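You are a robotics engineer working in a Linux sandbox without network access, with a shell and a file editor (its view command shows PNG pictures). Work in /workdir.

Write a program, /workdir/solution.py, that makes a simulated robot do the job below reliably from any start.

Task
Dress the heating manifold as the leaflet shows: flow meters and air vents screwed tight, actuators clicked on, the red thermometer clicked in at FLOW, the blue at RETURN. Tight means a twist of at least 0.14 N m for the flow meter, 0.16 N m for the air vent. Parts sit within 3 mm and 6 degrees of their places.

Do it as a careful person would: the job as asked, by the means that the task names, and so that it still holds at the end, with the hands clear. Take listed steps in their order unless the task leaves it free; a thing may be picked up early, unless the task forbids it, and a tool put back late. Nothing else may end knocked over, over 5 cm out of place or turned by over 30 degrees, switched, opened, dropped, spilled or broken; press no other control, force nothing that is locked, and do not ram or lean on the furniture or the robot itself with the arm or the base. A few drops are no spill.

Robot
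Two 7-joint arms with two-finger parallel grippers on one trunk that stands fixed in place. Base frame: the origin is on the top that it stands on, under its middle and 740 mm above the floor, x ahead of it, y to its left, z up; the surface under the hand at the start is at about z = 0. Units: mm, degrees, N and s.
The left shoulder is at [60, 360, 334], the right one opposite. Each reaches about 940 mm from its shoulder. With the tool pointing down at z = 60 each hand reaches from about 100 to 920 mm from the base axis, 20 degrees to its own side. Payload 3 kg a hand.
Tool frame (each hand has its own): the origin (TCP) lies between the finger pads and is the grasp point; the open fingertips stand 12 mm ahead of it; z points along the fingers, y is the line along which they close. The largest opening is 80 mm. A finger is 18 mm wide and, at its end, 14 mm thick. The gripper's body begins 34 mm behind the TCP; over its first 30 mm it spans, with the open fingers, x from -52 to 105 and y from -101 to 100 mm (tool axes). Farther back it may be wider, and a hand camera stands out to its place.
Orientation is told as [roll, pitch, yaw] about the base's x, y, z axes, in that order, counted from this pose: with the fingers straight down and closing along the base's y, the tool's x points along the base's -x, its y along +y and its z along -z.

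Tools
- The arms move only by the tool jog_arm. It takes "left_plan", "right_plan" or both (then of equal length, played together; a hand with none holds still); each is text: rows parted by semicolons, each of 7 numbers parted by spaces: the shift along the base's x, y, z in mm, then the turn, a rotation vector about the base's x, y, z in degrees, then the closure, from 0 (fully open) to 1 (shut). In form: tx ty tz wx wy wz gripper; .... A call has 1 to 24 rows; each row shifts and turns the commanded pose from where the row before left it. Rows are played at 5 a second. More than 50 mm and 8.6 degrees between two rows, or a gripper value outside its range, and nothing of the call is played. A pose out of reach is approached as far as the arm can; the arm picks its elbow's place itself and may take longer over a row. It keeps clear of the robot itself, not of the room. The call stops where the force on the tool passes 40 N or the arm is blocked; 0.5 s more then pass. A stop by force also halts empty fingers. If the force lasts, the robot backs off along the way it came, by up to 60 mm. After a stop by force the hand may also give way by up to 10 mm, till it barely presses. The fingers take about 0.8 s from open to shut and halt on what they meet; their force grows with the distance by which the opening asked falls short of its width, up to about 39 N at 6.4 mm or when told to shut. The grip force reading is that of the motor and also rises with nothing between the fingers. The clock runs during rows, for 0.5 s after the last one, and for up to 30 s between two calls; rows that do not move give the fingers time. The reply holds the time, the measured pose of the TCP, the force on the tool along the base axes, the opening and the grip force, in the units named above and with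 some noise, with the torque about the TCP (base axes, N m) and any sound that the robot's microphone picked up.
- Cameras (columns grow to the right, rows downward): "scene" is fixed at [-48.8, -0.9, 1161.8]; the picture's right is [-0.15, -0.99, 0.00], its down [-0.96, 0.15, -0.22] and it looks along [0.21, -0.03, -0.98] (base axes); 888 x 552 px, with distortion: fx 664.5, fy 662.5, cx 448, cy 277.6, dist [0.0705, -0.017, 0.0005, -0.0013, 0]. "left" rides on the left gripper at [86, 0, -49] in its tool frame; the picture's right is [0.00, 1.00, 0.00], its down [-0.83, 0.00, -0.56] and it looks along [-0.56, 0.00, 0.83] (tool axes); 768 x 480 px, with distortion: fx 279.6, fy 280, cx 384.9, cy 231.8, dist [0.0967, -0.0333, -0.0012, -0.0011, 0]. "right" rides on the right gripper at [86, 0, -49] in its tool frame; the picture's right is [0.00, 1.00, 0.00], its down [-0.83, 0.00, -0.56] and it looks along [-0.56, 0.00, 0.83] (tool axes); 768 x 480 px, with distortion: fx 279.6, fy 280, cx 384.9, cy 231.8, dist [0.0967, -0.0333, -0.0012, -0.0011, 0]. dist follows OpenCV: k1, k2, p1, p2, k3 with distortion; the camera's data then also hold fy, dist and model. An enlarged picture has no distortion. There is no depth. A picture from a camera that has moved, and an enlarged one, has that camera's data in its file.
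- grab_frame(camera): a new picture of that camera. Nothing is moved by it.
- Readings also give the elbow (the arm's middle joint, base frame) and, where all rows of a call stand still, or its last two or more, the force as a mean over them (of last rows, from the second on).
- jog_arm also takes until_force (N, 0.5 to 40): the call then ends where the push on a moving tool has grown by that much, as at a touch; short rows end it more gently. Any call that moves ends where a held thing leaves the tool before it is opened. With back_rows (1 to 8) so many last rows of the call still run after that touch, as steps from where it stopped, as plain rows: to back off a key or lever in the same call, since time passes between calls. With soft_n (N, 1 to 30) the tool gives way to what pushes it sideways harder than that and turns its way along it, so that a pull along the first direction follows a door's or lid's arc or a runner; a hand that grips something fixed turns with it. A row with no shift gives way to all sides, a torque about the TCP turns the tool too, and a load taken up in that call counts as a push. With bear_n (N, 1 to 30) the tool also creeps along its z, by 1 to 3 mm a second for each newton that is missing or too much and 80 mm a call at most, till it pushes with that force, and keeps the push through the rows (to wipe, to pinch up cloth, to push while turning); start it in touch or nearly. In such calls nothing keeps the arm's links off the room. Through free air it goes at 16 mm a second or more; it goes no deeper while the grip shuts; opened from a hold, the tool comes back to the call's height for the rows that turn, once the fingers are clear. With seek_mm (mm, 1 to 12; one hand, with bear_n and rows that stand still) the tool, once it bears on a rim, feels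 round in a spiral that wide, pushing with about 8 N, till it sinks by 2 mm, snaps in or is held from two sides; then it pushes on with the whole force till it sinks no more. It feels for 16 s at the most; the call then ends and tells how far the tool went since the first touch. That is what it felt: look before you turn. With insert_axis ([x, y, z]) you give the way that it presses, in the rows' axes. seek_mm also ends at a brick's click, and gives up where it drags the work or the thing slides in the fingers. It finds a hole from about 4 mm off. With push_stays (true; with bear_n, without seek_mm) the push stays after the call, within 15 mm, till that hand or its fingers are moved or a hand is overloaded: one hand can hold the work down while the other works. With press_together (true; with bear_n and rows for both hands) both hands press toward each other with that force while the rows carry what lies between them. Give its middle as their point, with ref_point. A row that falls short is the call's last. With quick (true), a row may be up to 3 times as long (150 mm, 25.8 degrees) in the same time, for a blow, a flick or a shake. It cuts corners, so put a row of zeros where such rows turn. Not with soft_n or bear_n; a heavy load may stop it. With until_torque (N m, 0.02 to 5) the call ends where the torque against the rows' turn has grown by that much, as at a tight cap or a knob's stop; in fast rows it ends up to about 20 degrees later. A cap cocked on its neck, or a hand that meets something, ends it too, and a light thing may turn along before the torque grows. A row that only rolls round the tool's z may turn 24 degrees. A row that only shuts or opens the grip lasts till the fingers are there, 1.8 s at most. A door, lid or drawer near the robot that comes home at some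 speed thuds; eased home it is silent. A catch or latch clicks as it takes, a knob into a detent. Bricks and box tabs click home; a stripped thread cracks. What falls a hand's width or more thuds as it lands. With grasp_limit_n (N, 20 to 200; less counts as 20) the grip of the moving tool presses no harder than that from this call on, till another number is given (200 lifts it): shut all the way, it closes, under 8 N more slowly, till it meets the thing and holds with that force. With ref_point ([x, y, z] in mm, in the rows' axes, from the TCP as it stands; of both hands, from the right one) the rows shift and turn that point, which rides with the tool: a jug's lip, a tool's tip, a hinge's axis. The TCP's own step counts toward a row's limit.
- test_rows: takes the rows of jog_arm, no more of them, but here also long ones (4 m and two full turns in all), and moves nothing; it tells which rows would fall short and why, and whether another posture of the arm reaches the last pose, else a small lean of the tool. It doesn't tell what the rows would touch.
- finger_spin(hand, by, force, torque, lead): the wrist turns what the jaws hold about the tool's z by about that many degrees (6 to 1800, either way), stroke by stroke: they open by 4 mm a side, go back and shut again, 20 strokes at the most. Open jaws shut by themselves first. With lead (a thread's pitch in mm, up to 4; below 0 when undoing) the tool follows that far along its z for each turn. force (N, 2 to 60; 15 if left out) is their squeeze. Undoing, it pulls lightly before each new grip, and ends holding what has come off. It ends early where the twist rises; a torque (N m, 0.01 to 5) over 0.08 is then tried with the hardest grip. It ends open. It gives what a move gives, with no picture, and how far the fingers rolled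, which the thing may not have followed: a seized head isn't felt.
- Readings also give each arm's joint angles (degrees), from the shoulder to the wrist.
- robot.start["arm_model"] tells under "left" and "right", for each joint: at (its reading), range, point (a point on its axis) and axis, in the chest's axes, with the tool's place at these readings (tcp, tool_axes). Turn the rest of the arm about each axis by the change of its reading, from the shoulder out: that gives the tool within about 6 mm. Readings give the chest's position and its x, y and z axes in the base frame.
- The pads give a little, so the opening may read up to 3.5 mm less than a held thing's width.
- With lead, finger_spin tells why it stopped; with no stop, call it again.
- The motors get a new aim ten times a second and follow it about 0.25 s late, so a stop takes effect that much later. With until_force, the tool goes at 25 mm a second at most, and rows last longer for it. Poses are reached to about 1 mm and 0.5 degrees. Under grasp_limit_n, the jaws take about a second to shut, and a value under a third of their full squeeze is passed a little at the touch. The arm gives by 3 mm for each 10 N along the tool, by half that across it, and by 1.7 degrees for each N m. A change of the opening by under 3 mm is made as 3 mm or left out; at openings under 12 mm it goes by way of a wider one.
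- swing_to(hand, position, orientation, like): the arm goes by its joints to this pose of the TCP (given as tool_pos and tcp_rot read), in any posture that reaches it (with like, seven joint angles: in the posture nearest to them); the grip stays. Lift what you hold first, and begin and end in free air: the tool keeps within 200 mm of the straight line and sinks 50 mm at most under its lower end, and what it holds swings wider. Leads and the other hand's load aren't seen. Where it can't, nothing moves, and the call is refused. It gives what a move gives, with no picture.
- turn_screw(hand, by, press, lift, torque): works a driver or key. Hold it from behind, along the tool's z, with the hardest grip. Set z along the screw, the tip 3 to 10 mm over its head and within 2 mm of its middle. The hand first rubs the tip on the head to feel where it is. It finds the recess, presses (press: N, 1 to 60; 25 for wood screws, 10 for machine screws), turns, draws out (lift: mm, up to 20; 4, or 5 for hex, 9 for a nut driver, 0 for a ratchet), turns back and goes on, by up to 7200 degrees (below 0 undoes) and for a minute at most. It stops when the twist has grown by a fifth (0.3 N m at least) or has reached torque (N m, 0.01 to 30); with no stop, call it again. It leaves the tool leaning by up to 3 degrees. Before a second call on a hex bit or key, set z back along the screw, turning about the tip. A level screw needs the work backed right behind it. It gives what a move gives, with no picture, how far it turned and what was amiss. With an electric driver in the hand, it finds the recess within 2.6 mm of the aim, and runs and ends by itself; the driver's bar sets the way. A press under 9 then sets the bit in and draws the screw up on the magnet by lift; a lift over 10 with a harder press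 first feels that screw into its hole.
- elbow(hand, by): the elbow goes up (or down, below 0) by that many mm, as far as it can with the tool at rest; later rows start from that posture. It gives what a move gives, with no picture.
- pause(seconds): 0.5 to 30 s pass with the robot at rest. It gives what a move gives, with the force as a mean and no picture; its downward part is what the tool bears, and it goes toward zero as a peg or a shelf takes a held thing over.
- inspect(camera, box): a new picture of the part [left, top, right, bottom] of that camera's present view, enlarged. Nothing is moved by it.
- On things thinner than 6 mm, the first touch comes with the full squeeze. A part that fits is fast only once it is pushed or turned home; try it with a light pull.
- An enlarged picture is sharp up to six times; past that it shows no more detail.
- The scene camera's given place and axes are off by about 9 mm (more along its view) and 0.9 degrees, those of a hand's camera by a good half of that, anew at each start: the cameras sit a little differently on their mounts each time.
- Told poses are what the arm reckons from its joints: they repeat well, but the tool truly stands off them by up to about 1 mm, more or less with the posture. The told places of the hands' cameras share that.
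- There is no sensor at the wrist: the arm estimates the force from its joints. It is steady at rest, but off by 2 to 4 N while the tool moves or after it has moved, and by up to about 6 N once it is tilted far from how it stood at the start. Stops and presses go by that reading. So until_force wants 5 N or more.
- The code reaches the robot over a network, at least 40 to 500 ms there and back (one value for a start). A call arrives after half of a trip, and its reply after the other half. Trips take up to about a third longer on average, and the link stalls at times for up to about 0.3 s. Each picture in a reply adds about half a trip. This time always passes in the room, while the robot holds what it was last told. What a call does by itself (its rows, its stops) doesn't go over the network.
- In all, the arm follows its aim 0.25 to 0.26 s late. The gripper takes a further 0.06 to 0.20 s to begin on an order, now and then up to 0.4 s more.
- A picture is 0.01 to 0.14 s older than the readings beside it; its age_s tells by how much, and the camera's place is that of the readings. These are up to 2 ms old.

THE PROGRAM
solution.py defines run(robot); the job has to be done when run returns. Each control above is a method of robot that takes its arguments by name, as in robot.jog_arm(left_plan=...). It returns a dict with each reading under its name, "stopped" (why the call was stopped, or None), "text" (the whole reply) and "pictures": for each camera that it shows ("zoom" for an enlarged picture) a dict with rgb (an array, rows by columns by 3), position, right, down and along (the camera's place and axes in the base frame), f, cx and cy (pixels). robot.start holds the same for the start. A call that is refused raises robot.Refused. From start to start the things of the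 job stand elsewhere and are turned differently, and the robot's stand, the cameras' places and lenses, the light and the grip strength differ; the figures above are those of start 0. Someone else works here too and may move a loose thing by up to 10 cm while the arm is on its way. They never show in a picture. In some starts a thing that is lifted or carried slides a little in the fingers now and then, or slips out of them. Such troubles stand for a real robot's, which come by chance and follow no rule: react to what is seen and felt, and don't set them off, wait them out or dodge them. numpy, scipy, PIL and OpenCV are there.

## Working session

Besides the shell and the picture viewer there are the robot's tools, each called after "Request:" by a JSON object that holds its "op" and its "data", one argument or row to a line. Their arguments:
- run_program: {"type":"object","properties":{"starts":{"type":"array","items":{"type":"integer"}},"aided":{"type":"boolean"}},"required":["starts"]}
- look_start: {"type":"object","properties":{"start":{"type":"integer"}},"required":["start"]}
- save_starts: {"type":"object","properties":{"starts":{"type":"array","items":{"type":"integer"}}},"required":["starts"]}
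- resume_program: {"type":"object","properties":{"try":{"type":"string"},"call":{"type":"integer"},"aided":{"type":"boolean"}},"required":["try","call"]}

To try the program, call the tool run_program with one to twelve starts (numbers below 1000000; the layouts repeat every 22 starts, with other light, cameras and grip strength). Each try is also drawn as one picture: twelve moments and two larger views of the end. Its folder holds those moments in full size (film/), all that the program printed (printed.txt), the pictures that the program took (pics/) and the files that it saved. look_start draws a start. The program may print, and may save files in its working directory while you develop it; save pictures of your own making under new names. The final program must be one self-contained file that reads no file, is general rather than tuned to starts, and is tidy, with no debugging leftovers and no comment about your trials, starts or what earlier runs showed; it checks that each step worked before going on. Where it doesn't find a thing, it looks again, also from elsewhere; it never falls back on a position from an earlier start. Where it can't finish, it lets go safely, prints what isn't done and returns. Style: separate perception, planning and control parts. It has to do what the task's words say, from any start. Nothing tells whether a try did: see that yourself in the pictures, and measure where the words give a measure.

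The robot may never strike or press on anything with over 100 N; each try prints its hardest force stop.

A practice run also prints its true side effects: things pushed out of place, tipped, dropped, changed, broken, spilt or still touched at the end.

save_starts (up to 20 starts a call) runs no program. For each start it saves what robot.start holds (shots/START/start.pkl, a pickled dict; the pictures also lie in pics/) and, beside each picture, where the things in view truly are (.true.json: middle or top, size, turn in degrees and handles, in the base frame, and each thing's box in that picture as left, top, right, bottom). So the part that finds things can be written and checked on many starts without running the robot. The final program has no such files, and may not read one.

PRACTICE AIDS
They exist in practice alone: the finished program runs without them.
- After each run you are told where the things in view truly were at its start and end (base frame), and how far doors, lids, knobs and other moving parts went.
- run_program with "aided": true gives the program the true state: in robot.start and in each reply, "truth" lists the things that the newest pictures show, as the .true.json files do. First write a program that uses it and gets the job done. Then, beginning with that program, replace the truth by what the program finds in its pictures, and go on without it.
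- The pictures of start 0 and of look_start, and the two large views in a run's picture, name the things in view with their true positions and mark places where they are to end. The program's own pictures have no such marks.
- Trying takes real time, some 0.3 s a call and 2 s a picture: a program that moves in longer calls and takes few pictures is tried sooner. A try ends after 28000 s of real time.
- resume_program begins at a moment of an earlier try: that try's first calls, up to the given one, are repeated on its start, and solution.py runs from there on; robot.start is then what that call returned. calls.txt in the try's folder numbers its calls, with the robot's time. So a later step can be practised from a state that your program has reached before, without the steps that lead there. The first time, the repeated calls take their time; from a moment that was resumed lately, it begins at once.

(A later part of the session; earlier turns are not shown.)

```bash
cd /workdir && sed -n 1,420p src/50_plan.py
```

```text
@dataclass(frozen=True)
class Grip:
    """Fingers across a part: its width between them, the height on its axis where they meet it, how far they lean
    from the axis (the camera goes toward the top) and how far ahead of the TCP the axis passes.
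    On a lying part they may come down skewed about the vertical, to swing it into line as they shut, or rolled
    about its axis. On the table the part is let go with its axis at the tilt of release."""

    width: float
    height: float
    tilt: float = 0.0
    ahead: float = 0.0
    release: float = 0.0
    skew: float = 0.0
    roll: float = 0.0

    @cached_property
    def held(self):
        """The part's pose in the tool's frame."""
        R = turn(self.tilt * EY) @ TOOL_DOWN
        return Pose(self.height * UP - self.ahead * R[:, 2], R).inverse()

    @property
    def straddle(self):
        """The opening at which the fingers first touch the part."""
        skew = np.radians(abs(self.skew))
        return self.width / np.cos(skew) + 18 * np.tan(skew)

    @property
    def cost(self):
        """Skewed, slanted and shallow grips are less sure, and one that leaves a part upside down gains little."""
        slant = abs(np.sin(np.radians(2 * self.tilt))) / 4
        return (abs(self.skew) + abs(self.roll)) / 50 + slant + ramp(self.ahead, 6, 12) + 1.5 * (self.release == 180)

    def taking(self, kind, pose, pitch=10):
        """The poses of the tool in which it may take a part."""
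        if abs(pose.axis[2]) > 0.95:
            spins = () if self.skew or self.roll else range(0, 360, pitch)
        else:
            side = unit(np.cross(pose.axis, UP))
            pose = Pose(pose.p, np.column_stack([np.cross(side, pose.axis), side, pose.axis]))
            spins = (self.roll, self.roll + 180)
        tools = [pose * Pose(np.zeros(3), turn(spin * UP)) * self.held.inverse() for spin in spins]
        return [tool.turned(turn(self.skew * UP), tool.p) for tool in tools]

    def leaving(self, kind, taken, spot, heading):
        """The part's pose as it is let go at a spot, and the poses of the tool that have it there."""
        goal = kind.resting(spot, heading, self.release)
        return goal, replace(self, skew=0.0, roll=0.0).taking(kind, goal, 20)


@dataclass(frozen=True)
class Pinch:
    """Fingers that close along a part that lies at a tilt, from one opening down to a width, with the TCP ahead of
    the part's middle and above it. A leaning thermometer rises onto its rim between them."""

    width: float
    straddle: float
    along: float
    above: float
    release: float
    cost = 0.8

    def taking(self, kind, pose):
        if abs(angle_between(pose.axis, UP) - self.release) > 15:
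            return []
        heading = heading_of(pose.axis)
        tcp = kind.middle(pose) + self.along * direction(heading) + self.above * UP
        return [Pose(tcp, turn((heading + side + skew) * UP) @ turn(lean * EY) @ TOOL_DOWN)
                for side, skew, lean in grid([90, -90], [0, 12, -12], [*span(24, 6), 35, 45, 55])]

    def leaving(self, kind, taken, spot, heading):
        goal = kind.resting(spot, heading, self.release)
        return goal, [tool for tool in self.taking(kind, goal) if np.allclose(
            turn(-heading * UP) @ tool.R, turn(-heading_of(taken[0].axis) * UP) @ taken[1].R, atol=0.01)]


class Hook:
    """The tip of the lower one of two wide open fingers, set into a standing ring or collar to draw it over the table."""

    straddle, cost = 78, 0.0

    @cached_property
    def sets(self):
        """Poses of the tool, from the middle of the part's top, in which the tip goes well into the bore."""
        tips, tools = np.vstack([solid.surface(1) for solid in fingers(80)[::4]]), []
        for pitch, roll in grid((-30, -20, 0, 20, 35, 48), (-32, -20, -8, 8, 20, 32)):
            R = turn(pitch * EY) @ turn(roll * EX) @ TOOL_DOWN
            points = np.float32(tips @ R.T)
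            for rim in points[:, 2].min() + np.arange(8, 4, -0.5):
                middle, radius = cv2.minEnclosingCircle(points[points[:, 2] < rim, :2])
                if radius < 11.2:
                    tools.append(Pose(-np.r_[middle, rim], R))
                    break
        return tools

    def taking(self, kind, pose):
        if kind not in (RING, COLLAR) or pose.axis[2] < 0.95:
            return []
        return [Pose(pose.at(kind.height), turn(yaw * UP)) * tool for yaw in range(0, 360, 8) for tool in self.sets]


def ground_room(lean, above, roll=0.0, width=0.0):
    """How far to draw a leaning hand back from a point so that it stays clear of the ground below that point."""
    lean, roll = np.radians(np.abs([lean, roll]))
    lowest = max(12 + 9 * np.tan(lean) + (width / 2 + 18) * np.tan(roll), 52 * np.tan(lean) - 45)
    return max(0.0, lowest - (above - 1.6) / np.cos(lean) / np.cos(roll))


def upright_grips(width, height, ground=0.0):
    """Grips on a standing part. The flattest one reaches in closest to the arms' bases, and is never held low."""
    heights = {tilt: height for tilt in (0, 15, -15, 25, -25, 35, 45)} | {55: max(height, 14.3)}
    return [Grip(width, at, tilt, ground_room(tilt, at - ground)) for tilt, at in heights.items()]


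def lying_grips(kind, width, height, tilts, release, lying=None, skews=(0,), rolls=(0,)):
    """Grips on a part that rests at a tilt, its usual one unless another is given."""
    rests = [kind.tilts[0] if lying is None else lying, release]
    above = [kind.resting(np.zeros(3), 0, rest).at(height)[2] for rest in rests]
    return [Grip(width, height, tilt, max(ground_room(rests[0] - abs(tilt), above[0], roll, width),
                                          ground_room(rests[1] - abs(tilt), above[1])), release, skew, roll)
            for skew, roll, tilt in grid(skews, rolls, tilts) if not (skew and roll)]


def cross_grips(kind, width, height, skews, rolls):
    """Grips with which a lying part is moved as it lies."""
    return lying_grips(kind, width, height, (90, -90, 70, -70, 110, -110, 130, -50, 145, -35), kind.tilts[0],
                       skews=(0, *skews, *-np.array(skews)), rolls=(0, *rolls, *-np.array(rolls)))


# Grips with which a part can be fitted, put on its foot elsewhere, and laid down elsewhere; the best come first.
FITTING = {METER: [Grip(16, 44)], VENT: [Grip(32, 37)], COLLAR: [Grip(34, 20)], RING: [Grip(33, 14)],
           ACTUATOR: [Grip(41, 38)], **{kind: upright_grips(40, 28, 18.4) + [Grip(40, 25, 60, 3)] for kind in DIALS}}
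STANDING = {METER: upright_grips(16, 44) + lying_grips(METER, 16, 42, (72, 77, 67), 0),
            VENT: upright_grips(32, 35) + lying_grips(VENT, 32, 34, (63, 55, 70), 0, rolls=(0, 15, -15)),
            ACTUATOR: upright_grips(41, 36) + lying_grips(ACTUATOR, 41, 35, (63, 55, 70), 0, rolls=(0, 15, -15)),
            COLLAR: upright_grips(34, 12) + lying_grips(COLLAR, 34, 8, (75, 65), 32, rolls=(0, 15, -15)),
            RING: upright_grips(33, 9.5) + lying_grips(RING, 33, 5.5, (75, 65), 32, rolls=(0, 15, -15)),
            RED_DIAL: [], BLUE_DIAL: []}
SHIFTING = {METER: [*cross_grips(METER, 16, 36, (20, 40, 55), ()), *cross_grips(METER, 16, 46, (20, 40), ()),
                    *cross_grips(METER, 24, 11, (20, 40), (12,)), Pinch(54, 58, 0, 4, 96.7), Pinch(54, 58, 0, 9, 96.7)],
            VENT: [*cross_grips(VENT, 32, 28, (20, 40), (12, 24)), Pinch(54, 56, 0, 2, 90), Pinch(54, 56, 0, 9, 90)],
            ACTUATOR: [*cross_grips(ACTUATOR, 41, 26, (20, 35), (12, 24)), Pinch(34, 56, 0, -6, 90),
                       *lying_grips(ACTUATOR, 41, 16, (143, 150), 95, lying=180),
                       *lying_grips(ACTUATOR, 41, 16, (180, 160, 200), 180, lying=180)],
            COLLAR: [*cross_grips(COLLAR, 34, 8, (), (15,)), Pinch(16, 22, 0, 5, 90), Pinch(16, 22, 0, 18, 90)],
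            RING: [*cross_grips(RING, 33, 5.5, (), (15,)), Pinch(11, 18, 0, 5, 90), Pinch(11, 18, 0, 18, 90)],
            **{kind: [*lying_grips(kind, 40, 25, (48, -48, 30, -30, 70, -70), 48.4),
                      *(Pinch(14, 70, 22, above, 48.4) for above in (24.5, 27)),
                      *lying_grips(kind, 40, 25, (155,), 100, lying=180), Pinch(14, 24, 9, 18, 90)] for kind in DIALS}}


@dataclass(eq=False)
class Seat:
    """Where a part ends, and the shape and pose of what it goes over or into there."""

    name: str
    kind: Kind
    pose: Pose
    guide: Lathe
    base: Pose
    part: Part = None

    @property
    def mouth(self):
        """How far above its place the part meets the guide."""
        return self.base.at(self.guide.height)[2] - self.pose.p[2]

    @property
    def drop(self):
        """How far above its place the part is let go: a flow meter is longer than the fingers."""
        return 5.0 if self.kind is COLLAR else 0.0


def leaflet_steps(manifold):
    """All seats, in the leaflet's order."""
    bars = {"FLOW": manifold.FLOW, "RETURN": manifold.RETURN}

    def row(kind, guide, bar):
        bases = [manifold.on_bar(bars[bar], y) for y in manifold.CIRCUITS]
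        return [Seat(f"{kind.name} {i}", kind, base, guide, base) for i, base in enumerate(bases, 1)]

    def end(kind, guide, bar, y, height):
        return Seat(f"{kind.name} at {bar}", kind, manifold.on_bar(bars[bar], y, height), guide,
                    manifold.on_bar(bars[bar], y))

    return [*row(METER, manifold.METER_STUD, "FLOW"),
            *(end(VENT, manifold.VENT_STUD, bar, manifold.VENT_END, 0.0) for bar in bars),
            *row(COLLAR, METER, "FLOW"),
            *(end(kind, manifold.WELL, bar, manifold.WELL_END, 1.6) for kind, bar in zip((RED_DIAL, BLUE_DIAL), bars)),
            *row(RING, manifold.VALVE, "RETURN"), *row(ACTUATOR, RING, "RETURN")]


@dataclass
class Stop:
    """A pose of the tool that is reached straight down from a posture above it, with the jaws at an opening."""

    tool: Pose
    rise: float
    joints: np.ndarray
    opening: float
    cost: float

    @property
    def hover(self):
        return self.tool.shifted(self.rise * UP)


@dataclass
class Move:
    """One part is taken up and brought to a goal, where it is let go: its seat, or a better place on the table."""

    side: str
    part: Part
    grip: Grip | Pinch | Hook
    pick: Stop
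    goal: Pose
    put: Stop
    seat: Seat = None

    @property
    def held(self):
        return self.put.tool.inverse() * self.goal

    @property
    def strain(self):
        """How hard the part is to take."""
        return self.pick.cost + self.grip.cost

    @property
    def cost(self):
        return self.strain + self.put.cost


class Reach:
    """The stops that one arm has among some solids, with the other arm parked."""

    RISE = 65.0

    def __init__(self, world, side, solids):
        self.side, self.chain, self.barred = side, world.chains[side], world.barred[side]
        solids = solids + world.arm_solids(other(side), parked=True)
        self.for_arm, self.for_hand = Obstacles(solids), Obstacles(solids + KEEP_OUT)

    def _clearance(self, points, rise):
        """The gap that points keep beside things on their way down; negative if they touch something at its end."""
        if points[:, 2].min() < 1 or self.for_hand.gap(points, far=1) < 1:
            return -1.0
        return self.for_hand.gap(np.vstack([points + up * UP for up in (6, rise / 2, rise)]), far=14)

    def room(self, tool, width, rise=RISE):
        """The gap that the hand keeps on its way down, and the widest play of its jaws; None if it touches."""
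        if tool.axis[2] > -0.25 or any(tool.is_near(barred, 15, angle) for barred, angle in self.barred):
            return None
        body = self._clearance(tool(HAND_POINTS), rise)
        for play in (14, 8, 5, 2):
            if width + play <= 80 and body > play / 3:
                room = min(body, self._clearance(tool(finger_points(round(width + play))), rise))
                if room > play / 3:
                    return room, play
        return None

    def _stop(self, tool, opening, rise, cost):
        low = self.chain.solve(tool)
        high = None if low is None else self.chain.solve(tool.shifted(rise * UP), low)
        if high is None or np.abs(high - low).max() > 35:
            return None
        gap = min(arm_gap(self.chain, q, self.for_arm) for q in (low, high))
        awkward = max(self.chain.awkwardness(q) for q in (low, high))
        if gap < 10 or awkward > 3:
            return None
        return Stop(tool, rise, high, opening, cost + awkward + ramp(gap, 35, 10) / 2 + abs(low[6] + 45) / 600)

    def stop(self, tools, width, rise=RISE):
        """The easiest stop at one of some poses of the tool, round something of a width; None if there is none."""
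        best, stride = None, len(tools) // 18 + 1
        for batch in (tools[i::stride] for i in range(stride)):
            if best and best.cost < 0.4:
                break
            free = [(ramp(room[0], 14, 2) + 4 / room[1] - 0.3, width + room[1], tool)
                    for tool in batch if (room := self.room(tool, width, rise))]
            for cost, opening, tool in sorted(free, key=lambda entry: entry[0]):
                if best and best.cost < cost + 0.15:
                    break
                stop = self._stop(tool, opening, rise, cost)
                if stop and (best is None or stop.cost < best.cost):
                    best = stop
        return best

    def free_spots(self, near):
        """Places on the table with room round them, those near a point and in easy reach first."""
        spots = grid(np.arange(180, 620, 50), np.arange(-550, 551, 50), [0])
        room = np.min([solid.distance(spots + 12 * UP) for solid in self.for_hand.solids]
                      + [np.linalg.norm((spots - tool.p)[:, :2], axis=1) for tool, _ in self.barred], 0)
        reach = np.linalg.norm((spots - self.chain.shoulder)[:, :2], axis=1)
        cost = np.linalg.norm(spots - near, axis=1) / 400 + np.abs(reach - 440) / 150 + 2 * ramp(room, 130, 55)
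        order = np.argsort(cost)
        return [tuple(spot) for spot in spots[order][room[order] > 55]]


class Planner:
    """Chooses the next move toward filling a seat: fit a part, else stand one up, else shift one into the open.
    If the seat's turn has not come yet, the seats before it count as filled by then."""

    def __init__(self, world, seat, before=()):
        self.world, self.seat = world, seat
        coming = [solid for earlier in before for solid in Part(earlier.kind, earlier.pose).solids]
        gone = [part for kind in {earlier.kind for earlier in before} - {seat.kind} for part in world.loose(kind)]
        self.now = cache(lambda side, part: Reach(world, side, world.things([part])))
        self.then = cache(lambda side, part: Reach(world, side, world.things([part, *gone]) + coming))
        self.has_spot = cache(lambda side, part, grip: any(self._puts(side, part, grip, (part.pose, None))))
        self.seating, self.handy = cache(self.seating), cache(self.handy)

    def seating(self, side, part, grip):
        """The stop at which an arm has a part over the seat."""
        seat = self.seat
        tools = grip.taking(seat.kind, seat.pose.shifted(seat.drop * UP), 4)
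        return self.then(side, part).stop(tools, grip.width, seat.mouth - seat.drop + 48)

    def fits(self, part, pose):
        """Ways to fit a part from a pose; more slanted grips are tried only while none is easy."""
        moves = []
        for grip in FITTING[part.kind]:
            for side in HANDS:
                pick = self.then(side, part).stop(grip.taking(part.kind, pose), grip.straddle)
                if pick and (put := self.seating(side, part, grip)):
                    moves.append(Move(side, part, grip, pick, self.seat.pose.shifted(self.seat.drop * UP), put, self.seat))
            if any(move.cost < 1.2 for move in moves):
                break
        return moves

    def picks(self, grips, part, pose, reach):
        """The easiest ways to take a part up with one of some grips, a few for each arm."""
        ways = []
        for side in HANDS:
            found = []
            for grip in sorted(grips, key=lambda grip: grip.cost):
                if sum(strain < grip.cost + 0.2 for strain, *_ in found) >= 3:
                    break
                if pick := reach(side, part).stop(grip.taking(part.kind, pose), grip.straddle):
                    found.append((pick.cost + grip.cost, side, grip, pick))
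            ways += sorted(found, key=lambda entry: entry[0])[:3]
        return sorted(ways, key=lambda entry: entry[0])

    def handy(self, part, spot, heading, tilt):
        """Whether a part that rests at a spot is easy to fit from there, or to turn further toward its foot."""
        pose = part.kind.resting(spot, heading, tilt)
        if any(move.pick.cost < 1 and move.put.cost < 1.8 for move in self.fits(part, pose)):
            return True
        onward = [grip for grip in (SHIFTING if tilt == 180 else STANDING)[part.kind] if grip.release < tilt]
        return any(pick.cost < 1 and self.has_spot(side, part, grip)
                   for _, side, grip, pick in self.picks(onward, part, pose, self.then))

    def _puts(self, side, part, grip, taken):
        """The poses at handy spots in which an arm can let a part go, each with its stop.
        Taken holds the poses of the part and of the tool as it is picked up."""
        reach, tilt = self.now(side, part), part.kind.settled(grip.release)
        headings = range(0, 360, 45) if grip.release % 180 else (0,)
        for spot, heading in itertools.product(reach.free_spots(taken[0].p)[:20 if tilt % 180 else 50], headings):
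            goal, tools = grip.leaving(part.kind, taken, spot, heading)
            put = reach.stop(tools, grip.straddle)
            if put and put.cost < 1.6 and self.handy(part, spot, heading if tilt else 0, tilt):
                yield goal, put

    def _relocations(self, grips, part, pose):
        """Ways to bring a part to a handy spot with the easiest of some grips that will do."""
        moves = []
        for _, side, grip, pick in self.picks(grips, part, pose, self.now):
            for goal, put in itertools.islice(self._puts(side, part, grip, (pose, pick.tool)), 5):
                moves.append(Move(side, part, grip, pick, goal, put))
                if put.cost < 0.7:
                    break
            if moves:
                break
        return moves

    def stands(self, part, pose):
        return self._relocations(STANDING[part.kind], part, pose)

    def shifts(self, part, pose):
        return self._relocations(SHIFTING[part.kind], part, pose)

    def drags(self, part, pose):
        """Ways to draw a part to a place close by where it is easier to take."""
        kind, hook, goals = part.kind, Hook(), []
        sets = {side: [tool for tool in hook.taking(kind, pose) if self.now(side, part).room(tool, hook.straddle)]
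                for side in HANDS}
        things, body = Obstacles(self.world.things([part])), load_points(kind, pose.shifted(UP))
        for length, heading in grid((35, 60, 90), range(0, 360, 30)) if any(sets.values()) else ():
            shift = length * direction(heading)
            if things.gap(np.vstack([body + share * shift for share in (0.25, 0.5, 0.75, 1)]), far=1) > 0:
                goals.append((self.strain(part, pose.shifted(shift), 0.6) + length / 200, tuple(shift)))
        moves = []
        for _, shift in sorted(goal for goal in goals if goal[0] < 2)[:8]:
            for side in HANDS:
                reach, shift = self.now(side, part), np.array(shift)
                pick = reach.stop([tool for tool in sets[side] if all(
                    reach.room(tool.shifted(share * shift), hook.straddle) for share in (1, 0.5))], hook.straddle)
                if pick and (put := reach.stop([pick.tool.shifted(shift)], hook.straddle)):
                    moves.append(Move(side, part, hook, pick, pose.shifted(shift), put))
            if any(move.pick.cost < 3 for move in moves):
                break
        return moves

    def next_move(self, parts, fitting=True):
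        """The easiest move of one of the parts in a grip. One that has to be followed by others counts as harder."""
        if not any(self.seating(side, parts[0], grip) for grip in FITTING[self.seat.kind] for side in HANDS):
            return None
        found = []
        for more, ways in ((0, self.fits), (2, self.stands), (4, self.shifts))[not fitting:]:
            if any(extra + move.strain < more + 0.5 for extra, move in found):
                break
            found += [(more, move) for part in parts for move in ways(part, part.pose)]
        return min(found, key=lambda entry: entry[0] + entry[1].cost)[1] if found else None

    def strain(self, part, pose, enough):
        """How hard a part will be to take from a pose when the seat's turn has come; less than enough is not sought."""
        least, kind = np.inf, part.kind
        for grip, side in itertools.product(FITTING[kind] + STANDING[kind] + SHIFTING[kind], HANDS):
            if least > max(enough, grip.cost):
                pick = self.then(side, part).stop(grip.taking(kind, pose), grip.straddle)
```

```bash
cd /workdir && sed -n 420,490p src/50_plan.py; cat src/60_arm.py src/70_crew.py
```

```text
                pick = self.then(side, part).stop(grip.taking(kind, pose), grip.straddle)
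                least = min(least, pick.cost + grip.cost) if pick else least
        return least


class Agenda:
    """Decides which part is moved next."""

    def __init__(self, world):
        self.world, self.seats, self.lasting = world, leaflet_steps(world.manifold), []

    @property
    def todo(self):
        return [seat for seat in self.seats if not seat.part]

    def _planner_for(self, kind):
        """A planner for the time at which the last part of a kind is fitted."""
        todo = self.todo
        last = max(i for i, seat in enumerate(todo) if seat.kind is kind)
        return Planner(self.world, todo[last], todo[:last])

    def _unblocking(self, part):
        """A move for the nearest loose neighbour of a part."""
        neighbours = [other for other in self.world.parts if not other.seated and other is not part]
        for other in sorted(neighbours, key=lambda other: np.linalg.norm(other.middle - part.middle)):
            if np.linalg.norm(other.middle - part.middle) > 140:
                break
            if move := self._planner_for(other.kind).next_move([other], fitting=False):
                return move
        return None

    def _freeing(self, part):
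        """A move toward freeing a part that no grip gets at: if it is not its neighbours' fault, it is dragged."""
        alone = copy.copy(self.world)
        alone.parts = [other for other in self.world.parts if other.seated or other is part]
        if Planner(alone, self.todo[0]).strain(part, part.pose, 2.5) <= 2.5 and (move := self._unblocking(part)):
            return move
        drags = self._planner_for(part.kind).drags(part, part.pose)
        return min(drags, key=lambda move: move.cost) if drags else self._unblocking(part)

    def _rescue(self):
        """A move for a part near the manifold that the parts still to be fitted would shut in."""
        for part in self.world.parts:
            near = min(solid.distance(part.middle[None])[0] for solid in self.world.manifold.bars) < 130
            if near and not part.seated and part.pose not in self.lasting:
                planner = self._planner_for(part.kind)
                if planner.strain(part, part.pose, 1.6) <= 1.6:
                    self.lasting.append(part.pose)
                elif move := planner.next_move([part], fitting=False) or self._freeing(part):
                    return move
        return None

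    def next_move(self):
        """The next move toward filling the first empty seat; None if there is none."""
        seat = self.todo[0]
        planner, parts = Planner(self.world, seat), self.world.loose(seat.kind)
        if perched := [part for part in parts if part.perched]:
            return planner.next_move(perched)
        if move := self._rescue() or (parts and planner.next_move(parts)):
            return move
        return next((move for part in parts if (move := self._freeing(part))), None)


# ======================================================================================
# Control
# ======================================================================================

STILL = np.zeros(6)


class Trouble(Exception):
    """A step did not go as planned."""


class OutOfReach(Trouble):
    """An arm cannot get to where it was sent."""


@dataclass
class Load:
    """What a gripper holds: the part, its pose in the tool's frame and its width between the fingers."""

    part: Part
    held: Pose
    width: float


class Link:
    """Passes calls to the robot, and keeps its newest readings and what it has heard."""

    def __init__(self, robot):
        self.robot = robot
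        self.readings, self.heard = dict(robot.start), ""

    def __call__(self, name, **arguments):
        try:
            reply = getattr(self.robot, name)(**arguments)
        except self.robot.Refused as refusal:
            raise Trouble(f"{name} was refused: {refusal}") from None
        if "time" in reply:
            self.readings = reply
            self.heard += "".join(line for line in reply["text"].splitlines() if line.startswith("heard"))
        return reply


class Arm:
    """One arm with its gripper and its camera. Its aim is the pose that it was last told to hold."""

    def __init__(self, link, side):
        self.link, self.side, self.camera = link, side, Camera()
        start = link.robot.start
        chest = Pose(start["chest position"], np.transpose(start["chest axes"]))
        self.chain = Chain(start["arm_model"][side], chest)
        self.aim, self.opening = self.pose, self.width
        self.load, self.manifold = None, None

    def _read(self, name):
        return np.array(self.link.readings[f"{self.side}_{name}"], float)

    @property
    def pose(self):
        R = Rotation.from_euler("xyz", self._read("tcp_rot"), degrees=True).as_matrix()
        return Pose(self._read("tool_pos"), R @ TOOL_DOWN)

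    @property
    def joints(self):
        return self._read("joint angles")

    @property
    def width(self):
        return float(self._read("grip_width"))

    @property
    def twist(self):
        """The torque with which the tool turns a screw in."""
        return float(-self._read("torque") @ self.aim.axis)

    def _plan(self, rows):
        closure = np.clip(1 - self.opening / 80, 0, 1)
        return {f"{self.side}_plan": ";".join(" ".join(f"{value:.3f}" for value in (*row, closure)) for row in rows)}

    def jog(self, rows, **options):
        reply = self.link("jog_arm", **self._plan(rows), **options)
        for row in rows:
            self.aim = Pose(self.aim.p + row[:3], turn(row[3:]) @ self.aim.R)
        if reply["stopped"] or "bear_n" in options or not self.pose.is_near(self.aim, 4, 3):
            self.aim = self.pose
        self._check_load()
        return reply

    def line(self, target, step=30.0, **options):
        """Moves straight toward a pose."""
        offset = self.aim.offset_to(target)
        count = int(max(np.linalg.norm(offset[:3]) / step, np.linalg.norm(offset[3:]) / 8)) + 1
        return self.jog([offset / count] * min(count, 23) + [STILL], **options)

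    def settle(self, target):
        """Moves straight through free air to a pose, as exactly as the arm can."""
        self.line(target)
        if not self.pose.is_near(target, 1.3, 1):
            self.aim = self.pose
            self.line(target)
        if not self.pose.is_near(target, 2, 1.5):
            raise OutOfReach(f"the {self.side} arm does not get to its place")

    def roll(self, angle):
        """Turns the tool about its own axis, the way that tightens a screw if the angle is positive."""
        count = int(abs(angle) / 15) + 1
        self.jog([np.r_[0, 0, 0, self.aim.axis * angle / count]] * count + [STILL])

    def wrench(self, angle):
        """Rolls the way that tightens a screw, and creeps to a halt so that the twist stays on."""
        self.jog([np.r_[0, 0, 0, self.aim.axis * step] for step in [(angle - 6) / 3] * 3 + [1.0] * 6])

    def make_room_to_roll(self, wanted, angles=(0.0,)):
        """Rolls by one of some angles, or as nearly as leaves the wrist room; returns how far it can then roll either way."""
        room = []
        for way, to_limit in ((-1, self.chain.high[6] - self.joints[6]), (1, self.joints[6] - self.chain.low[6])):
            text = self.link("test_rows", **self._plan([np.r_[0, 0, 0, self.aim.axis * way * 8]] * 24))["text"]
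            short = re.search(r"fall short: row (\d+)", text)
            room.append(min(to_limit, 8 * (int(short[1]) - 1.5) if short else 192))
        half = min(wanted, sum(room) / 2)
        allowed = np.clip(angles, half - room[0], room[1] - half)
        self.roll(allowed[np.argmin(np.abs(allowed - angles) + np.abs(allowed) / 20)])
        return half

    def push(self, force, rows=8, **options):
        """Bears straight down with a force."""
        self.jog([STILL] * rows, bear_n=force, insert_axis=[0, 0, -1], **options)

    def spin(self, angle, **options):
        """Turns a screw by strokes, as far as the wrist has room; tells whether something put a stop to it."""
        reply = self.link("finger_spin", hand=self.side, by=round(angle), **options)
        self.aim, self.opening = self.pose, self.width
        return "stopped: " in reply["text"]

    def swing(self, q, halvings=3):
        """Goes to a posture by the joints. A swing that is refused is made in halves, and a short one by rows."""
        target = self.chain.forward(q)
        rpy = Rotation.from_matrix(target.R @ TOOL_DOWN.T).as_euler("xyz", degrees=True)
        try:
            reply = self.link("swing_to", hand=self.side, position=target.p.round(2).tolist(),
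                              orientation=rpy.round(3).tolist(), like=np.round(q, 1).tolist())
            self.aim = target if self.pose.is_near(target, 4, 3) and not reply["stopped"] else self.pose
        except Trouble:
            if halvings and np.abs(q - self.joints).max() > 12:
                self.swing((self.joints + q) / 2, halvings - 1)
                self.swing(q, halvings - 1)
            elif self.pose.is_near(target, 150, 30):
                self.line(target)
        self._check_load()
        if not self.pose.is_near(target, 10, 5):
            raise OutOfReach(f"the {self.side} arm stopped on its way")

    def _check_load(self):
        if self.load and self.width < self.load.width / 2:
            name, self.load = self.load.part.kind.name, None
            raise Trouble(f"the {name} slipped out of the fingers")

    def grip(self, force=200):
        self.opening = 0.0
        self.jog([STILL] * 2, grasp_limit_n=force)

    def open(self, width):
        self.load, self.opening = None, width
        self.jog([STILL] * 2)

    def set_down(self):
        """Lowers the load onto whatever is below it, and lets go."""
        high = self.aim
        self.line(high.shifted(-high.p[2] * UP), until_force=8)
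        self.open(min(80.0, self.width + 12))
        self.line(high)

    def _view(self, picture, screens):
        return View(picture, self.camera, [solid.moved(self.pose) for solid in fingers(self.width)] + screens)

    def picture(self, screens):
        return self._view(self.link("grab_frame", camera=self.side)["pictures"][self.side], screens)

    def close_up(self, point, radius, screens):
        """An enlarged picture of a ball round a point."""
        lens = self._view(self.link.robot.start["pictures"][self.side], [])
        local = (self.pose * HAND_CAMERA * self.camera.error).local(point)
        half = np.minimum(lens.focal[0] * radius / max(local[2], 20) * np.array([1.6, 1]), lens.size / 2)
        middle = np.clip(lens.image(local), half, lens.size - half)
        box = np.round(np.r_[middle - half, middle + half]).astype(int).tolist()
        return self._view(self.link("inspect", camera=self.side, box=box)["pictures"]["zoom"], screens)


class Crew:
    """The two arms in their world: moving through free air and looking about."""

    SURVEY = {"left": ((235, 330, 18), (-30, 330, 3), (-50, 120, 3), (170, 110, 3)),
              "right": ((235, -480, 18), (-20, -480, 3), (-50, -230, 3), (200, -240, 12))}

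    def __init__(self, robot):
        self.link = Link(robot)
        self.arms = {side: Arm(self.link, side) for side in HANDS}
        self.world = World({side: arm.chain for side, arm in self.arms.items()})
        self.doubted, self.swings = [], itertools.cycle((45, -45, 0))

    def note_postures(self):
        self.world.joints = {side: arm.joints for side, arm in self.arms.items()}

    def body(self, arm):
        hand = hand_points(round(arm.width))
        return np.vstack([hand, load_points(arm.load.part.kind, arm.load.held)]) if arm.load else hand

    def travel(self, arm, goal):
        """Goes to a posture through free air, and by another way if the first one is blocked."""
        shunned = []
        while len(shunned) < 3:
            self.note_postures()
            stops = Router(self.world, arm.side, self.body(arm), shunned).route(arm.joints, goal)
            if stops is None:
                break
            try:
                for q in stops:
                    arm.swing(q)
                return
            except OutOfReach:
                if np.abs(arm.joints - goal).max() < 12:
                    break
                shunned.append(arm.joints + 15 * unit(q - arm.joints))
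        raise OutOfReach(f"the {arm.side} arm finds no free way")

    def park(self, arm):
        goal = self.world.parked(arm.side)
        if np.abs(arm.joints - goal).max() > 8:
            self.travel(arm, goal)

    def screens(self, arm):
        """What may hide things from a hand camera, besides the parts."""
        self.note_postures()
        return self.world.furniture() + self.world.arm_solids(other(arm.side))

    def face(self, arm, target, distance, heading, lean):
        """Brings a hand camera to look at a point; tells whether it got there."""
        self.note_postures()
        options = vantages(self.world, arm.side, target, distance, heading, lean, self.body(arm))
        for q in itertools.islice(options, 3):
            try:
                self.travel(arm, q)
            except Trouble:
                continue
            arm.jog([STILL])
            return True
        return False

    def take_turn(self, arm):
        """Gives the table to one arm."""
        self.park(self.arms[other(arm.side)])

    def _sweep(self, arm, heading=0):
        """Wide pictures of this arm's half of the table."""
        self.take_turn(arm)
        return [arm.picture(self.screens(arm)) for x, y, lean in self.SURVEY[arm.side]
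                if self.face(arm, self.world.manifold.pose([x, y, 0]), 330, heading, lean)]

    def _circle(self, arm, offset=0):
        """Wide and enlarged pictures of the manifold from three sides."""
        wide, close = [], []
        middle, way = self.world.manifold.pose(Manifold.MIDDLE), 1 if arm.side == "right" else -1
        for heading, radius in ((0, 125), (90, 160), (170, 125)):
            if self.face(arm, middle, 250, way * (heading + offset), 24):
                wide.append(arm.picture(self.screens(arm)))
                close.append(arm.close_up(middle, radius, self.screens(arm)))
        return wide, close

    def _spot_manifold(self):
        """Finds the manifold roughly: in the scene camera, with the arms out of the way if need be, else by hand."""
        scene = View(self.link.robot.start["pictures"]["scene"], Camera())
        learn_table(scene.camera, [scene])
        if manifold := find_manifold([scene]):
            return manifold
        for arm in self.arms.values():
            self.park(arm)
        if manifold := find_manifold([View(self.link("grab_frame", camera="scene")["pictures"]["scene"], scene.camera)]):
            return manifold
        for arm in self.arms.values():
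            self.take_turn(arm)
            if self.face(arm, np.array([350.0, 0, 0]), 450, 0, 20):
                view = arm.picture(self.screens(arm))
                learn_table(arm.camera, [view])
                if manifold := find_manifold([view]):
                    return manifold
        raise Trouble("the manifold is nowhere to be seen")

    def _calibrate(self, arm, wide, close, rough):
        """Calibrates a hand camera; while the result does not match the pictures, more are added from other sides."""
        arm.manifold = calibrate(arm.camera, wide + close, rough)
        for offset in (35, -35):
            if outline_match(close, arm.manifold) < 0.7:
                self.take_turn(arm)
                for views, more in zip((wide, close), self._circle(arm, offset)):
                    views += more
                arm.manifold = calibrate(arm.camera, wide + close, arm.manifold)

    def survey(self):
        """Finds the manifold, the leaflet and the parts, and calibrates both hand cameras on the manifold."""
        world, wide, close = self.world, {}, {}
        world.manifold = self._spot_manifold()
        for side, arm in self.arms.items():
            sweep, (circle, close[side]) = self._sweep(arm), self._circle(arm)
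            wide[side] = sweep + circle
            learn_table(arm.camera, wide[side])
        rough = find_manifold(sum(wide.values(), [])) or world.manifold
        for side, arm in self.arms.items():
            self._calibrate(arm, wide[side], close[side], rough)
        left, right = (arm.manifold.pose for arm in self.arms.values())
        world.manifold = Manifold(flat_pose(*(left.p + right.p)[:2] / 2, heading_of(left.R[:, 0] + right.R[:, 0])))
        world.leaflet = find_leaflet(sum(wide.values(), []), world.manifold)
        world.surveyed = True
        self._recount([view.behind(world.furniture()) for side in HANDS for view in wide[side] + close[side]])

    def _recount(self, views, middle=None, reach=(385, 730)):
        """Forgets the loose parts that the pictures show to be gone, and notes those that were missing."""
        world = self.world
        middle = world.manifold.pose([75, 52, 0]) if middle is None else middle
        world.parts = [part for part in world.parts if part.seated or not is_gone(views, part.kind, part.pose)]
        for _, kind, pose in find_parts(views, world.manifold, world.missing(), middle, reach, world.things()):
            doubts = sum(part.kind is kind and np.linalg.norm(part.middle - kind.middle(pose)) < 8
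                         for part in self.doubted)
            if kind in world.missing() and doubts < 2:
                world.parts.append(Part(kind, pose))

    def doubt(self, part):
        """A close look did not show a part where it was thought to be."""
        self.world.parts.remove(part)
        self.doubted.append(Part(part.kind, part.pose))

    def search_near(self, arm, point):
        """Looks from two sides at the table round a point."""
        point = np.r_[point[:2], 0]
        self.take_turn(arm)
        heading = heading_of(point - arm.chain.shoulder)
        views = [arm.picture(self.screens(arm)) for swing in (-45, 45) if self.face(arm, point, 260, heading + swing, 12)]
        self._recount(views, point, (170, 170))

    def search_everywhere(self):
        """Looks over the whole table, from other sides each time."""
        swing = next(self.swings)
        self._recount([view for arm in self.arms.values()
                       for view in self._sweep(arm, swing) + self._circle(arm, swing)[0]])
```

```bash
cd /workdir && cat src/75_handling.py src/80_job.py
```

```text
class Handling:
    """One move of one part, each step of it checked by sight or by feel."""

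    PITCH = 1.5
    # Screwed parts: the grip on their widest brass, its squeeze, and the twist in N m from which they are tight.
    TIGHTENING = {METER: (Grip(24, 25), 40, 0.14), VENT: (Grip(32, 37), 31, 0.16)}
    CLICKING = (ACTUATOR, *DIALS)

    def __init__(self, crew, move):
        self.crew, self.world, self.move = crew, crew.world, move
        self.arm, self.part, self.kind = crew.arms[move.side], move.part, move.part.kind
        self.stop, self.pick = move.pick, move.pick.tool

    def run(self):
        move, part = self.move, self.part
        if isinstance(move.grip, Hook):
            return self._drag()
        self._grasp()
        if part.perched and self._holds_fast():
            if move.seat and not part.jammed:
                return self._finish(move.seat, self._as_seen(move.seat.pose))
            self._unscrew()
        self._rise()
        self._approach(move.put)
        return self._fit(move.seat) if move.seat else self._put_down(move.goal)

    def recover(self):
        """After trouble: frees the hand, puts back what it holds and looks for what has moved or fallen."""
        arm, seat, place = self.arm, self.move.seat, self.arm.pose.p
        if arm.opening == 0 and not arm.load:
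            arm.open(self.stop.opening)
        if np.linalg.norm((place - self.stop.tool.p)[:2]) < 90 and place[2] < self.stop.hover.p[2] - 3:
            self._rise()
        if arm.load:
            self._approach(self.move.pick)
            self._lower(self.pick, 10)
            self._let_go(self.part.pose)
            place = self.pick.p
        elif seat and self.part not in self.world.parts and np.linalg.norm((place - seat.pose.p)[:2]) < 50:
            self._approach(self.move.put)
            self._see_on_seat(seat, self._as_seen(seat.pose), fastened=False)
        if not self.part.seated:
            self.crew.search_near(arm, place)

    def _close_up(self, shape, pose, screens=()):
        radius = np.hypot(shape.radius, shape.height / 2) + 12
        around = [solid for part in self.world.parts if np.linalg.norm((part.pose.p - pose.p)[:2]) > 8
                  for solid in part.solids]
        return self.arm.close_up(pose.at(shape.height / 2), radius, [*self.crew.screens(self.arm), *around, *screens])

    def _as_seen(self, pose):
        """A pose on the manifold as this arm and its camera have it."""
        return self.arm.manifold.pose * self.world.manifold.pose.inverse() * pose

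    def _approach(self, stop):
        self.stop = stop
        self.crew.travel(self.arm, stop.joints)
        self.arm.settle(stop.hover)

    def _rise(self):
        """Goes straight up. A load that does not follow a moderate pull is let go."""
        arm = self.arm
        above = Pose([*arm.aim.p[:2], self.stop.hover.p[2]], arm.aim.R)
        if not arm.load:
            arm.line(above)
        elif arm.line(above, until_force=22)["stopped"]:
            arm.open(self.stop.opening)
            arm.line(above)
            raise Trouble(f"the {self.kind.name} does not come up")

    def _lower(self, target, force):
        """Goes down to a pose, unless something is in the way; returns how far short of it the tool stays."""
        reply = self.arm.line(target, until_force=force)
        if "out of reach" in reply["text"] and not reply["stopped"] and not self.arm.pose.is_near(target, 2.5, 2):
            raise OutOfReach(f"the {self.arm.side} arm does not get down to its place")
        return self.arm.pose.p[2] - target.p[2]

    def _see_part(self):
        """Measures where the part rests under the hand; tells whether it is there."""
        part, world, view = self.part, self.world, self._close_up(self.kind, self.part.pose)
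        if part.perched:
            pose, score = locate_fitted(view, self.kind, part.pose)
        else:
            pose, score = locate_resting([view], self.kind, part.pose, world.manifold)
            if score < SURE:
                for rival, _, lie in find_parts([view], world.manifold, [self.kind], part.middle, (24, 24),
                                                world.things([part]))[:1]:
                    if rival > score + 0.1:
                        pose, score = locate_resting([view], self.kind, lie, world.manifold)
        if score > LIKELY:
            part.pose = pose
        return score > LIKELY

    def _reach_for_part(self):
        """Brings the open hand over the part, and aims it anew by what it sees there."""
        arm, part, stop = self.arm, self.part, self.move.pick
        arm.link.heard = ""
        self.crew.take_turn(arm)
        arm.open(stop.opening)
        self._approach(stop)
        planned = Part(self.kind, part.pose)
        if not self._see_part():
            self.crew.doubt(part)
            raise Trouble(f"the {self.kind.name} is not where it was expected")
        if angle_between(planned.pose.axis, part.pose.axis) > 20 or np.linalg.norm(part.middle - planned.middle) > 10:
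            raise Trouble(f"the {self.kind.name} lies otherwise than expected")
        swing = np.eye(3) if abs(part.pose.axis[2]) > 0.95 else turn_onto(planned.pose.axis, part.pose.axis)
        self.pick = stop.tool.turned(swing, planned.middle).shifted(part.middle - planned.middle)
        arm.settle(self.pick.shifted((stop.rise - 8) * UP))

    def _drag(self):
        """Sinks a fingertip into the part as far as it goes, eases off and draws the part along."""
        arm, part = self.arm, self.part
        shift = self.move.goal.p - part.pose.p
        self._reach_for_part()
        if self._lower(self.pick.shifted(-2 * UP), 8) > 5:
            raise Trouble(f"the finger does not get into the {self.kind.name}")
        arm.line(arm.pose.shifted(1.5 * UP))
        start, part.pose, self.stop = part.middle, part.pose.shifted(shift), self.move.put
        arm.line(arm.aim.shifted(shift), until_force=20)
        self._rise()
        self._look_after()
        if any(np.linalg.norm(left.middle - start) < np.linalg.norm(shift) / 2 for left in self.world.loose(self.kind)):
            raise Trouble(f"the {self.kind.name} did not follow the finger")

    def _look_after(self):
        """Looks for the part where it has just been left."""
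        if not self._see_part():
            self.world.parts.remove(self.part)
            self.crew.search_near(self.arm, self.part.middle)

    def _grasp(self):
        arm, part, grip = self.arm, self.part, self.move.grip
        self._reach_for_part()
        if self._lower(self.pick, 14) > 2.5:
            raise Trouble(f"the fingers met something on their way to the {self.kind.name}")
        arm.grip()
        self.world.parts.remove(part)
        if not grip.width - 5 < arm.width < grip.straddle + 3:
            raise Trouble(f"the fingers did not close on the {self.kind.name}")
        arm.load = Load(part, self.move.held, arm.width)

    def _holds_fast(self):
        """Tries with a light pull whether the load has caught on its thread or in its catch."""
        return self.kind not in (COLLAR, RING) and self._lower(self.arm.aim.shifted(10 * UP), 10) < -4

    def _unscrew(self):
        arm, load = self.arm, self.arm.load
        if self.kind in self.TIGHTENING:
            arm.open(self.stop.opening)
            arm.make_room_to_roll(90)
            for _ in range(3):
                if arm.spin(-1800, force=40, lead=-self.PITCH):
                    break
            arm.grip()
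            arm.load, self.part.jammed = load, False

    def _see_load(self):
        """Measures how the part sits in the fingers."""
        arm, tool = self.arm, self.arm.pose
        expected = tool * arm.load.held
        pose, score = locate_held(self._close_up(self.kind, expected), self.kind, expected, tool)
        if score < LIKELY:
            raise Trouble(f"the {self.kind.name} does not sit in the fingers as it should")
        arm.load.held = tool.inverse() * pose

    def _tool_for(self, goal, share=1.0):
        """The pose of the tool that has the load at a goal and takes out a share of its lean; None if it has no room."""
        tool = self.stop.tool
        pose = tool * self.arm.load.held
        righting = turn(share * turn_vector(turn_onto(pose.axis, goal.axis)))
        tool = tool.turned(righting, pose.p).shifted(goal.p - pose.p)
        hand = tool(hand_points(round(self.arm.width + 4)))
        return tool if min(hand[:, 2].min(), Obstacles(self.world.things()).gap(hand)) > -2 else None

    def _let_go(self, pose):
        self.part.pose = pose
        self.world.parts.append(self.part)
        self.arm.open(self.stop.opening)
        self._rise()

    def _put_down(self, goal):
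        tool, release = self.stop.tool, self.move.grip.release
        if not release:
            self._see_load()
            tool = self._tool_for(goal) or self._tool_for(goal, 0.5) or self._tool_for(goal, 0) or tool
        self.arm.settle(tool.shifted(25 * UP))
        if self._lower(tool.shifted(-0.5 * UP), 12) > 15:
            raise Trouble(f"something is in the way of putting the {self.kind.name} down")
        spot = self.world.manifold.ground(self.kind.middle(goal))
        self.part.perched = False
        self._let_go(self.kind.resting(spot, heading_of(goal.axis), self.kind.settled(release)))
        self._look_after()

    def _see_seat(self, seat):
        """The seat's pose as the camera sees it past the load."""
        arm, base = self.arm, self._as_seen(seat.base)
        view = self._close_up(seat.guide, base, [solid.moved(arm.pose * arm.load.held) for solid in self.kind.solids])
        return self._as_seen(seat.pose).shifted(locate_guide(view, seat.guide, base))

    def _height_over(self, pose):
        return (self.arm.pose * self.arm.load.held).p[2] - pose.p[2]

    def _insert(self, seat, pose):
        """Brings the part over or into its guide; tells whether it passed the rim."""
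        arm, tool = self.arm, self._tool_for(pose.shifted(seat.drop * UP))
        if tool is None:
            raise Trouble(f"the {self.kind.name} has slid too far in the fingers")
        above = tool.shifted((seat.mouth - seat.drop + 6) * UP)
        if self._lower(above, 16) > 5:
            return False
        arm.settle(above)
        if seat.drop:
            return self._lower(tool, 16) < 3
        arm.push(8, 14)
        if self._height_over(pose) > seat.mouth - 2.5:
            arm.push(10, seek_mm=4)
        return self._height_over(pose) < seat.mouth - 2.5

    def _click(self):
        """Presses the part home; tells whether it snapped in."""
        for force in (16, 24, 30, 30):
            if "snap" not in self.arm.link.heard:
                self.arm.push(force, soft_n=4)
        return "snap" in self.arm.link.heard

    def _embrace(self, grip, foot):
        """Puts the open fingers squarely round a part that stands on its thread."""
        arm = self.arm
        arm.open(grip.width + 10)
        tool = Pose(foot + grip.height * UP, turn_onto(arm.aim.axis, -UP) @ arm.aim.R)
        arm.settle(tool.shifted(max(0.0, arm.aim.p[2] - tool.p[2]) * UP))
        self._lower(tool, 10)

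    def _run_down(self, pose, height):
        """Spins the part down its thread from a height, until the twist rises."""
        arm = self.arm
        self._embrace(self.move.grip, pose.at(height))
        arm.make_room_to_roll(90)
        if height > 1:
            arm.spin(360 * (height - 0.7) / self.PITCH, force=15, lead=self.PITCH)
        for _ in range(4):
            if arm.spin(480, force=15, lead=self.PITCH, torque=0.25):
                break

    def _tighten(self, pose):
        """Goes on by short strokes, with the fingers across the bar, until the twist that they leave standing
        is that of a tight part; tells whether it came to that. The twist is read against that of the open hand."""
        arm, (grip, squeeze, tight), twists = self.arm, self.TIGHTENING[self.kind], []
        across = angle_about(-UP, arm.aim.R[:, 1], pose.R[:, 0]) % 180
        half = arm.make_room_to_roll(25, np.array([across - 180, across]))
        self._embrace(grip, pose.p)
        while len(twists) < 16:
            arm.roll(-2 * half if twists else -half)
            arm.grip(squeeze)
            arm.wrench(2 * half)
            held = arm.twist
            arm.open(grip.width + 10)
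            twists.append(held - arm.twist)
            if len(twists) >= 3 and np.mean(twists[-3:]) >= tight and min(twists[-2:]) > tight / 2:
                return True
        return False

    def _see_on_seat(self, seat, pose, fastened):
        """Notes whether the part is on its seat, and whether it is home there."""
        part = self.part
        seen, score = locate_fitted(self._close_up(self.kind, pose), self.kind, pose)
        self.world.parts = [known for known in self.world.parts if known is not part]
        if score > LIKELY:
            part.seated = seen.p[2] - pose.p[2] < 2 and (fastened or self.kind in (COLLAR, RING))
            part.pose, part.perched = seat.pose if part.seated else seen, not part.seated
            self.world.parts.append(part)

    def _fit(self, seat):
        for _ in range(3):
            self._see_load()
            pose = self._see_seat(seat)
            self.arm.link.heard = ""
            if self._insert(seat, pose) and (self.kind not in self.CLICKING or self._click()) or self._holds_fast():
                return self._finish(seat, pose)
            self._rise()
        raise Trouble(f"the {seat.name} does not go on")

    def _finish(self, seat, pose):
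        """Screws or presses home a part that has caught, lets go of it and looks whether it is in its place."""
        part = self.part
        if self.kind in self.TIGHTENING:
            self._run_down(pose, np.clip(self._height_over(pose), 0, seat.mouth - 4))
            if not self._tighten(pose):
                print(f"The fingers slip on the {seat.name} before it is felt to be tight.")
        elif self.kind in self.CLICKING:
            self._click()
        self._let_go(seat.pose)
        self._see_on_seat(seat, pose, fastened=True)
        if not part.seated:
            part.jammed = self.kind in self.TIGHTENING
            raise Trouble(f"the {seat.name} is not seen home on its place")
# ======================================================================================
# The job
# ======================================================================================


class Job:
    """Fills the seats one after the other."""

    MOVES_PER_SEAT = 20

    def __init__(self, robot):
        self.crew = Crew(robot)
        self.world, self.agenda, self.failed = self.crew.world, None, []

    def _carry_out(self, move):
        """Makes a move; a pose of the tool at which things go wrong again is avoided from then on."""
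        handling = Handling(self.crew, move)
        try:
            handling.run()
        except Trouble as trouble:
            print(f"Trying again: {trouble}.")
            tool = handling.stop.tool
            repeats = sum(np.linalg.norm(tool.p - place) < 15 for place in self.failed)
            if isinstance(trouble, OutOfReach) or repeats > 1:
                self.world.barred[move.side].append((tool, 12 * max(repeats, 1)))
            self.failed.append(tool.p)
            self._recover(handling)
            if handling.kind in self.world.missing():
                self.crew.search_everywhere()
        if move.part.seated:
            move.seat.part = move.part

    @staticmethod
    def _recover(handling):
        for _ in range(2):
            try:
                return handling.recover()
            except Trouble as trouble:
                print(f"Trying again: {trouble}.")
        return handling.recover()

    def _fill(self, seat):
        searches = 0
        for _ in range(self.MOVES_PER_SEAT):
            if move := self.agenda.next_move():
                self._carry_out(move)
                if seat.part:
                    return
            elif searches < 3:
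                searches += 1
                self.crew.search_everywhere()
            else:
                raise Trouble(f"there is no {seat.kind.name} that the arms can get at")
        raise Trouble(f"the {seat.name} could not be fitted")

    def work(self):
        self.crew.survey()
        self.agenda = Agenda(self.world)
        while self.agenda.todo:
            self._fill(self.agenda.todo[0])

    def let_go(self):
        for arm in self.crew.arms.values():
            if arm.load:
                arm.set_down()

    def withdraw(self):
        for arm in self.crew.arms.values():
            self.crew.park(arm)

    def report(self):
        left = [seat.name for seat in self.agenda.todo] if self.agenda else ["everything"]
        print(f"Not done: {', '.join(left)}." if left else "The manifold is dressed.")


def run(robot):
    job = Job(robot)
    for step in (job.work, job.let_go, job.withdraw):
        try:
            step()
        except Trouble as trouble:
            print(f"Giving up: {trouble}.")
    job.report()
```

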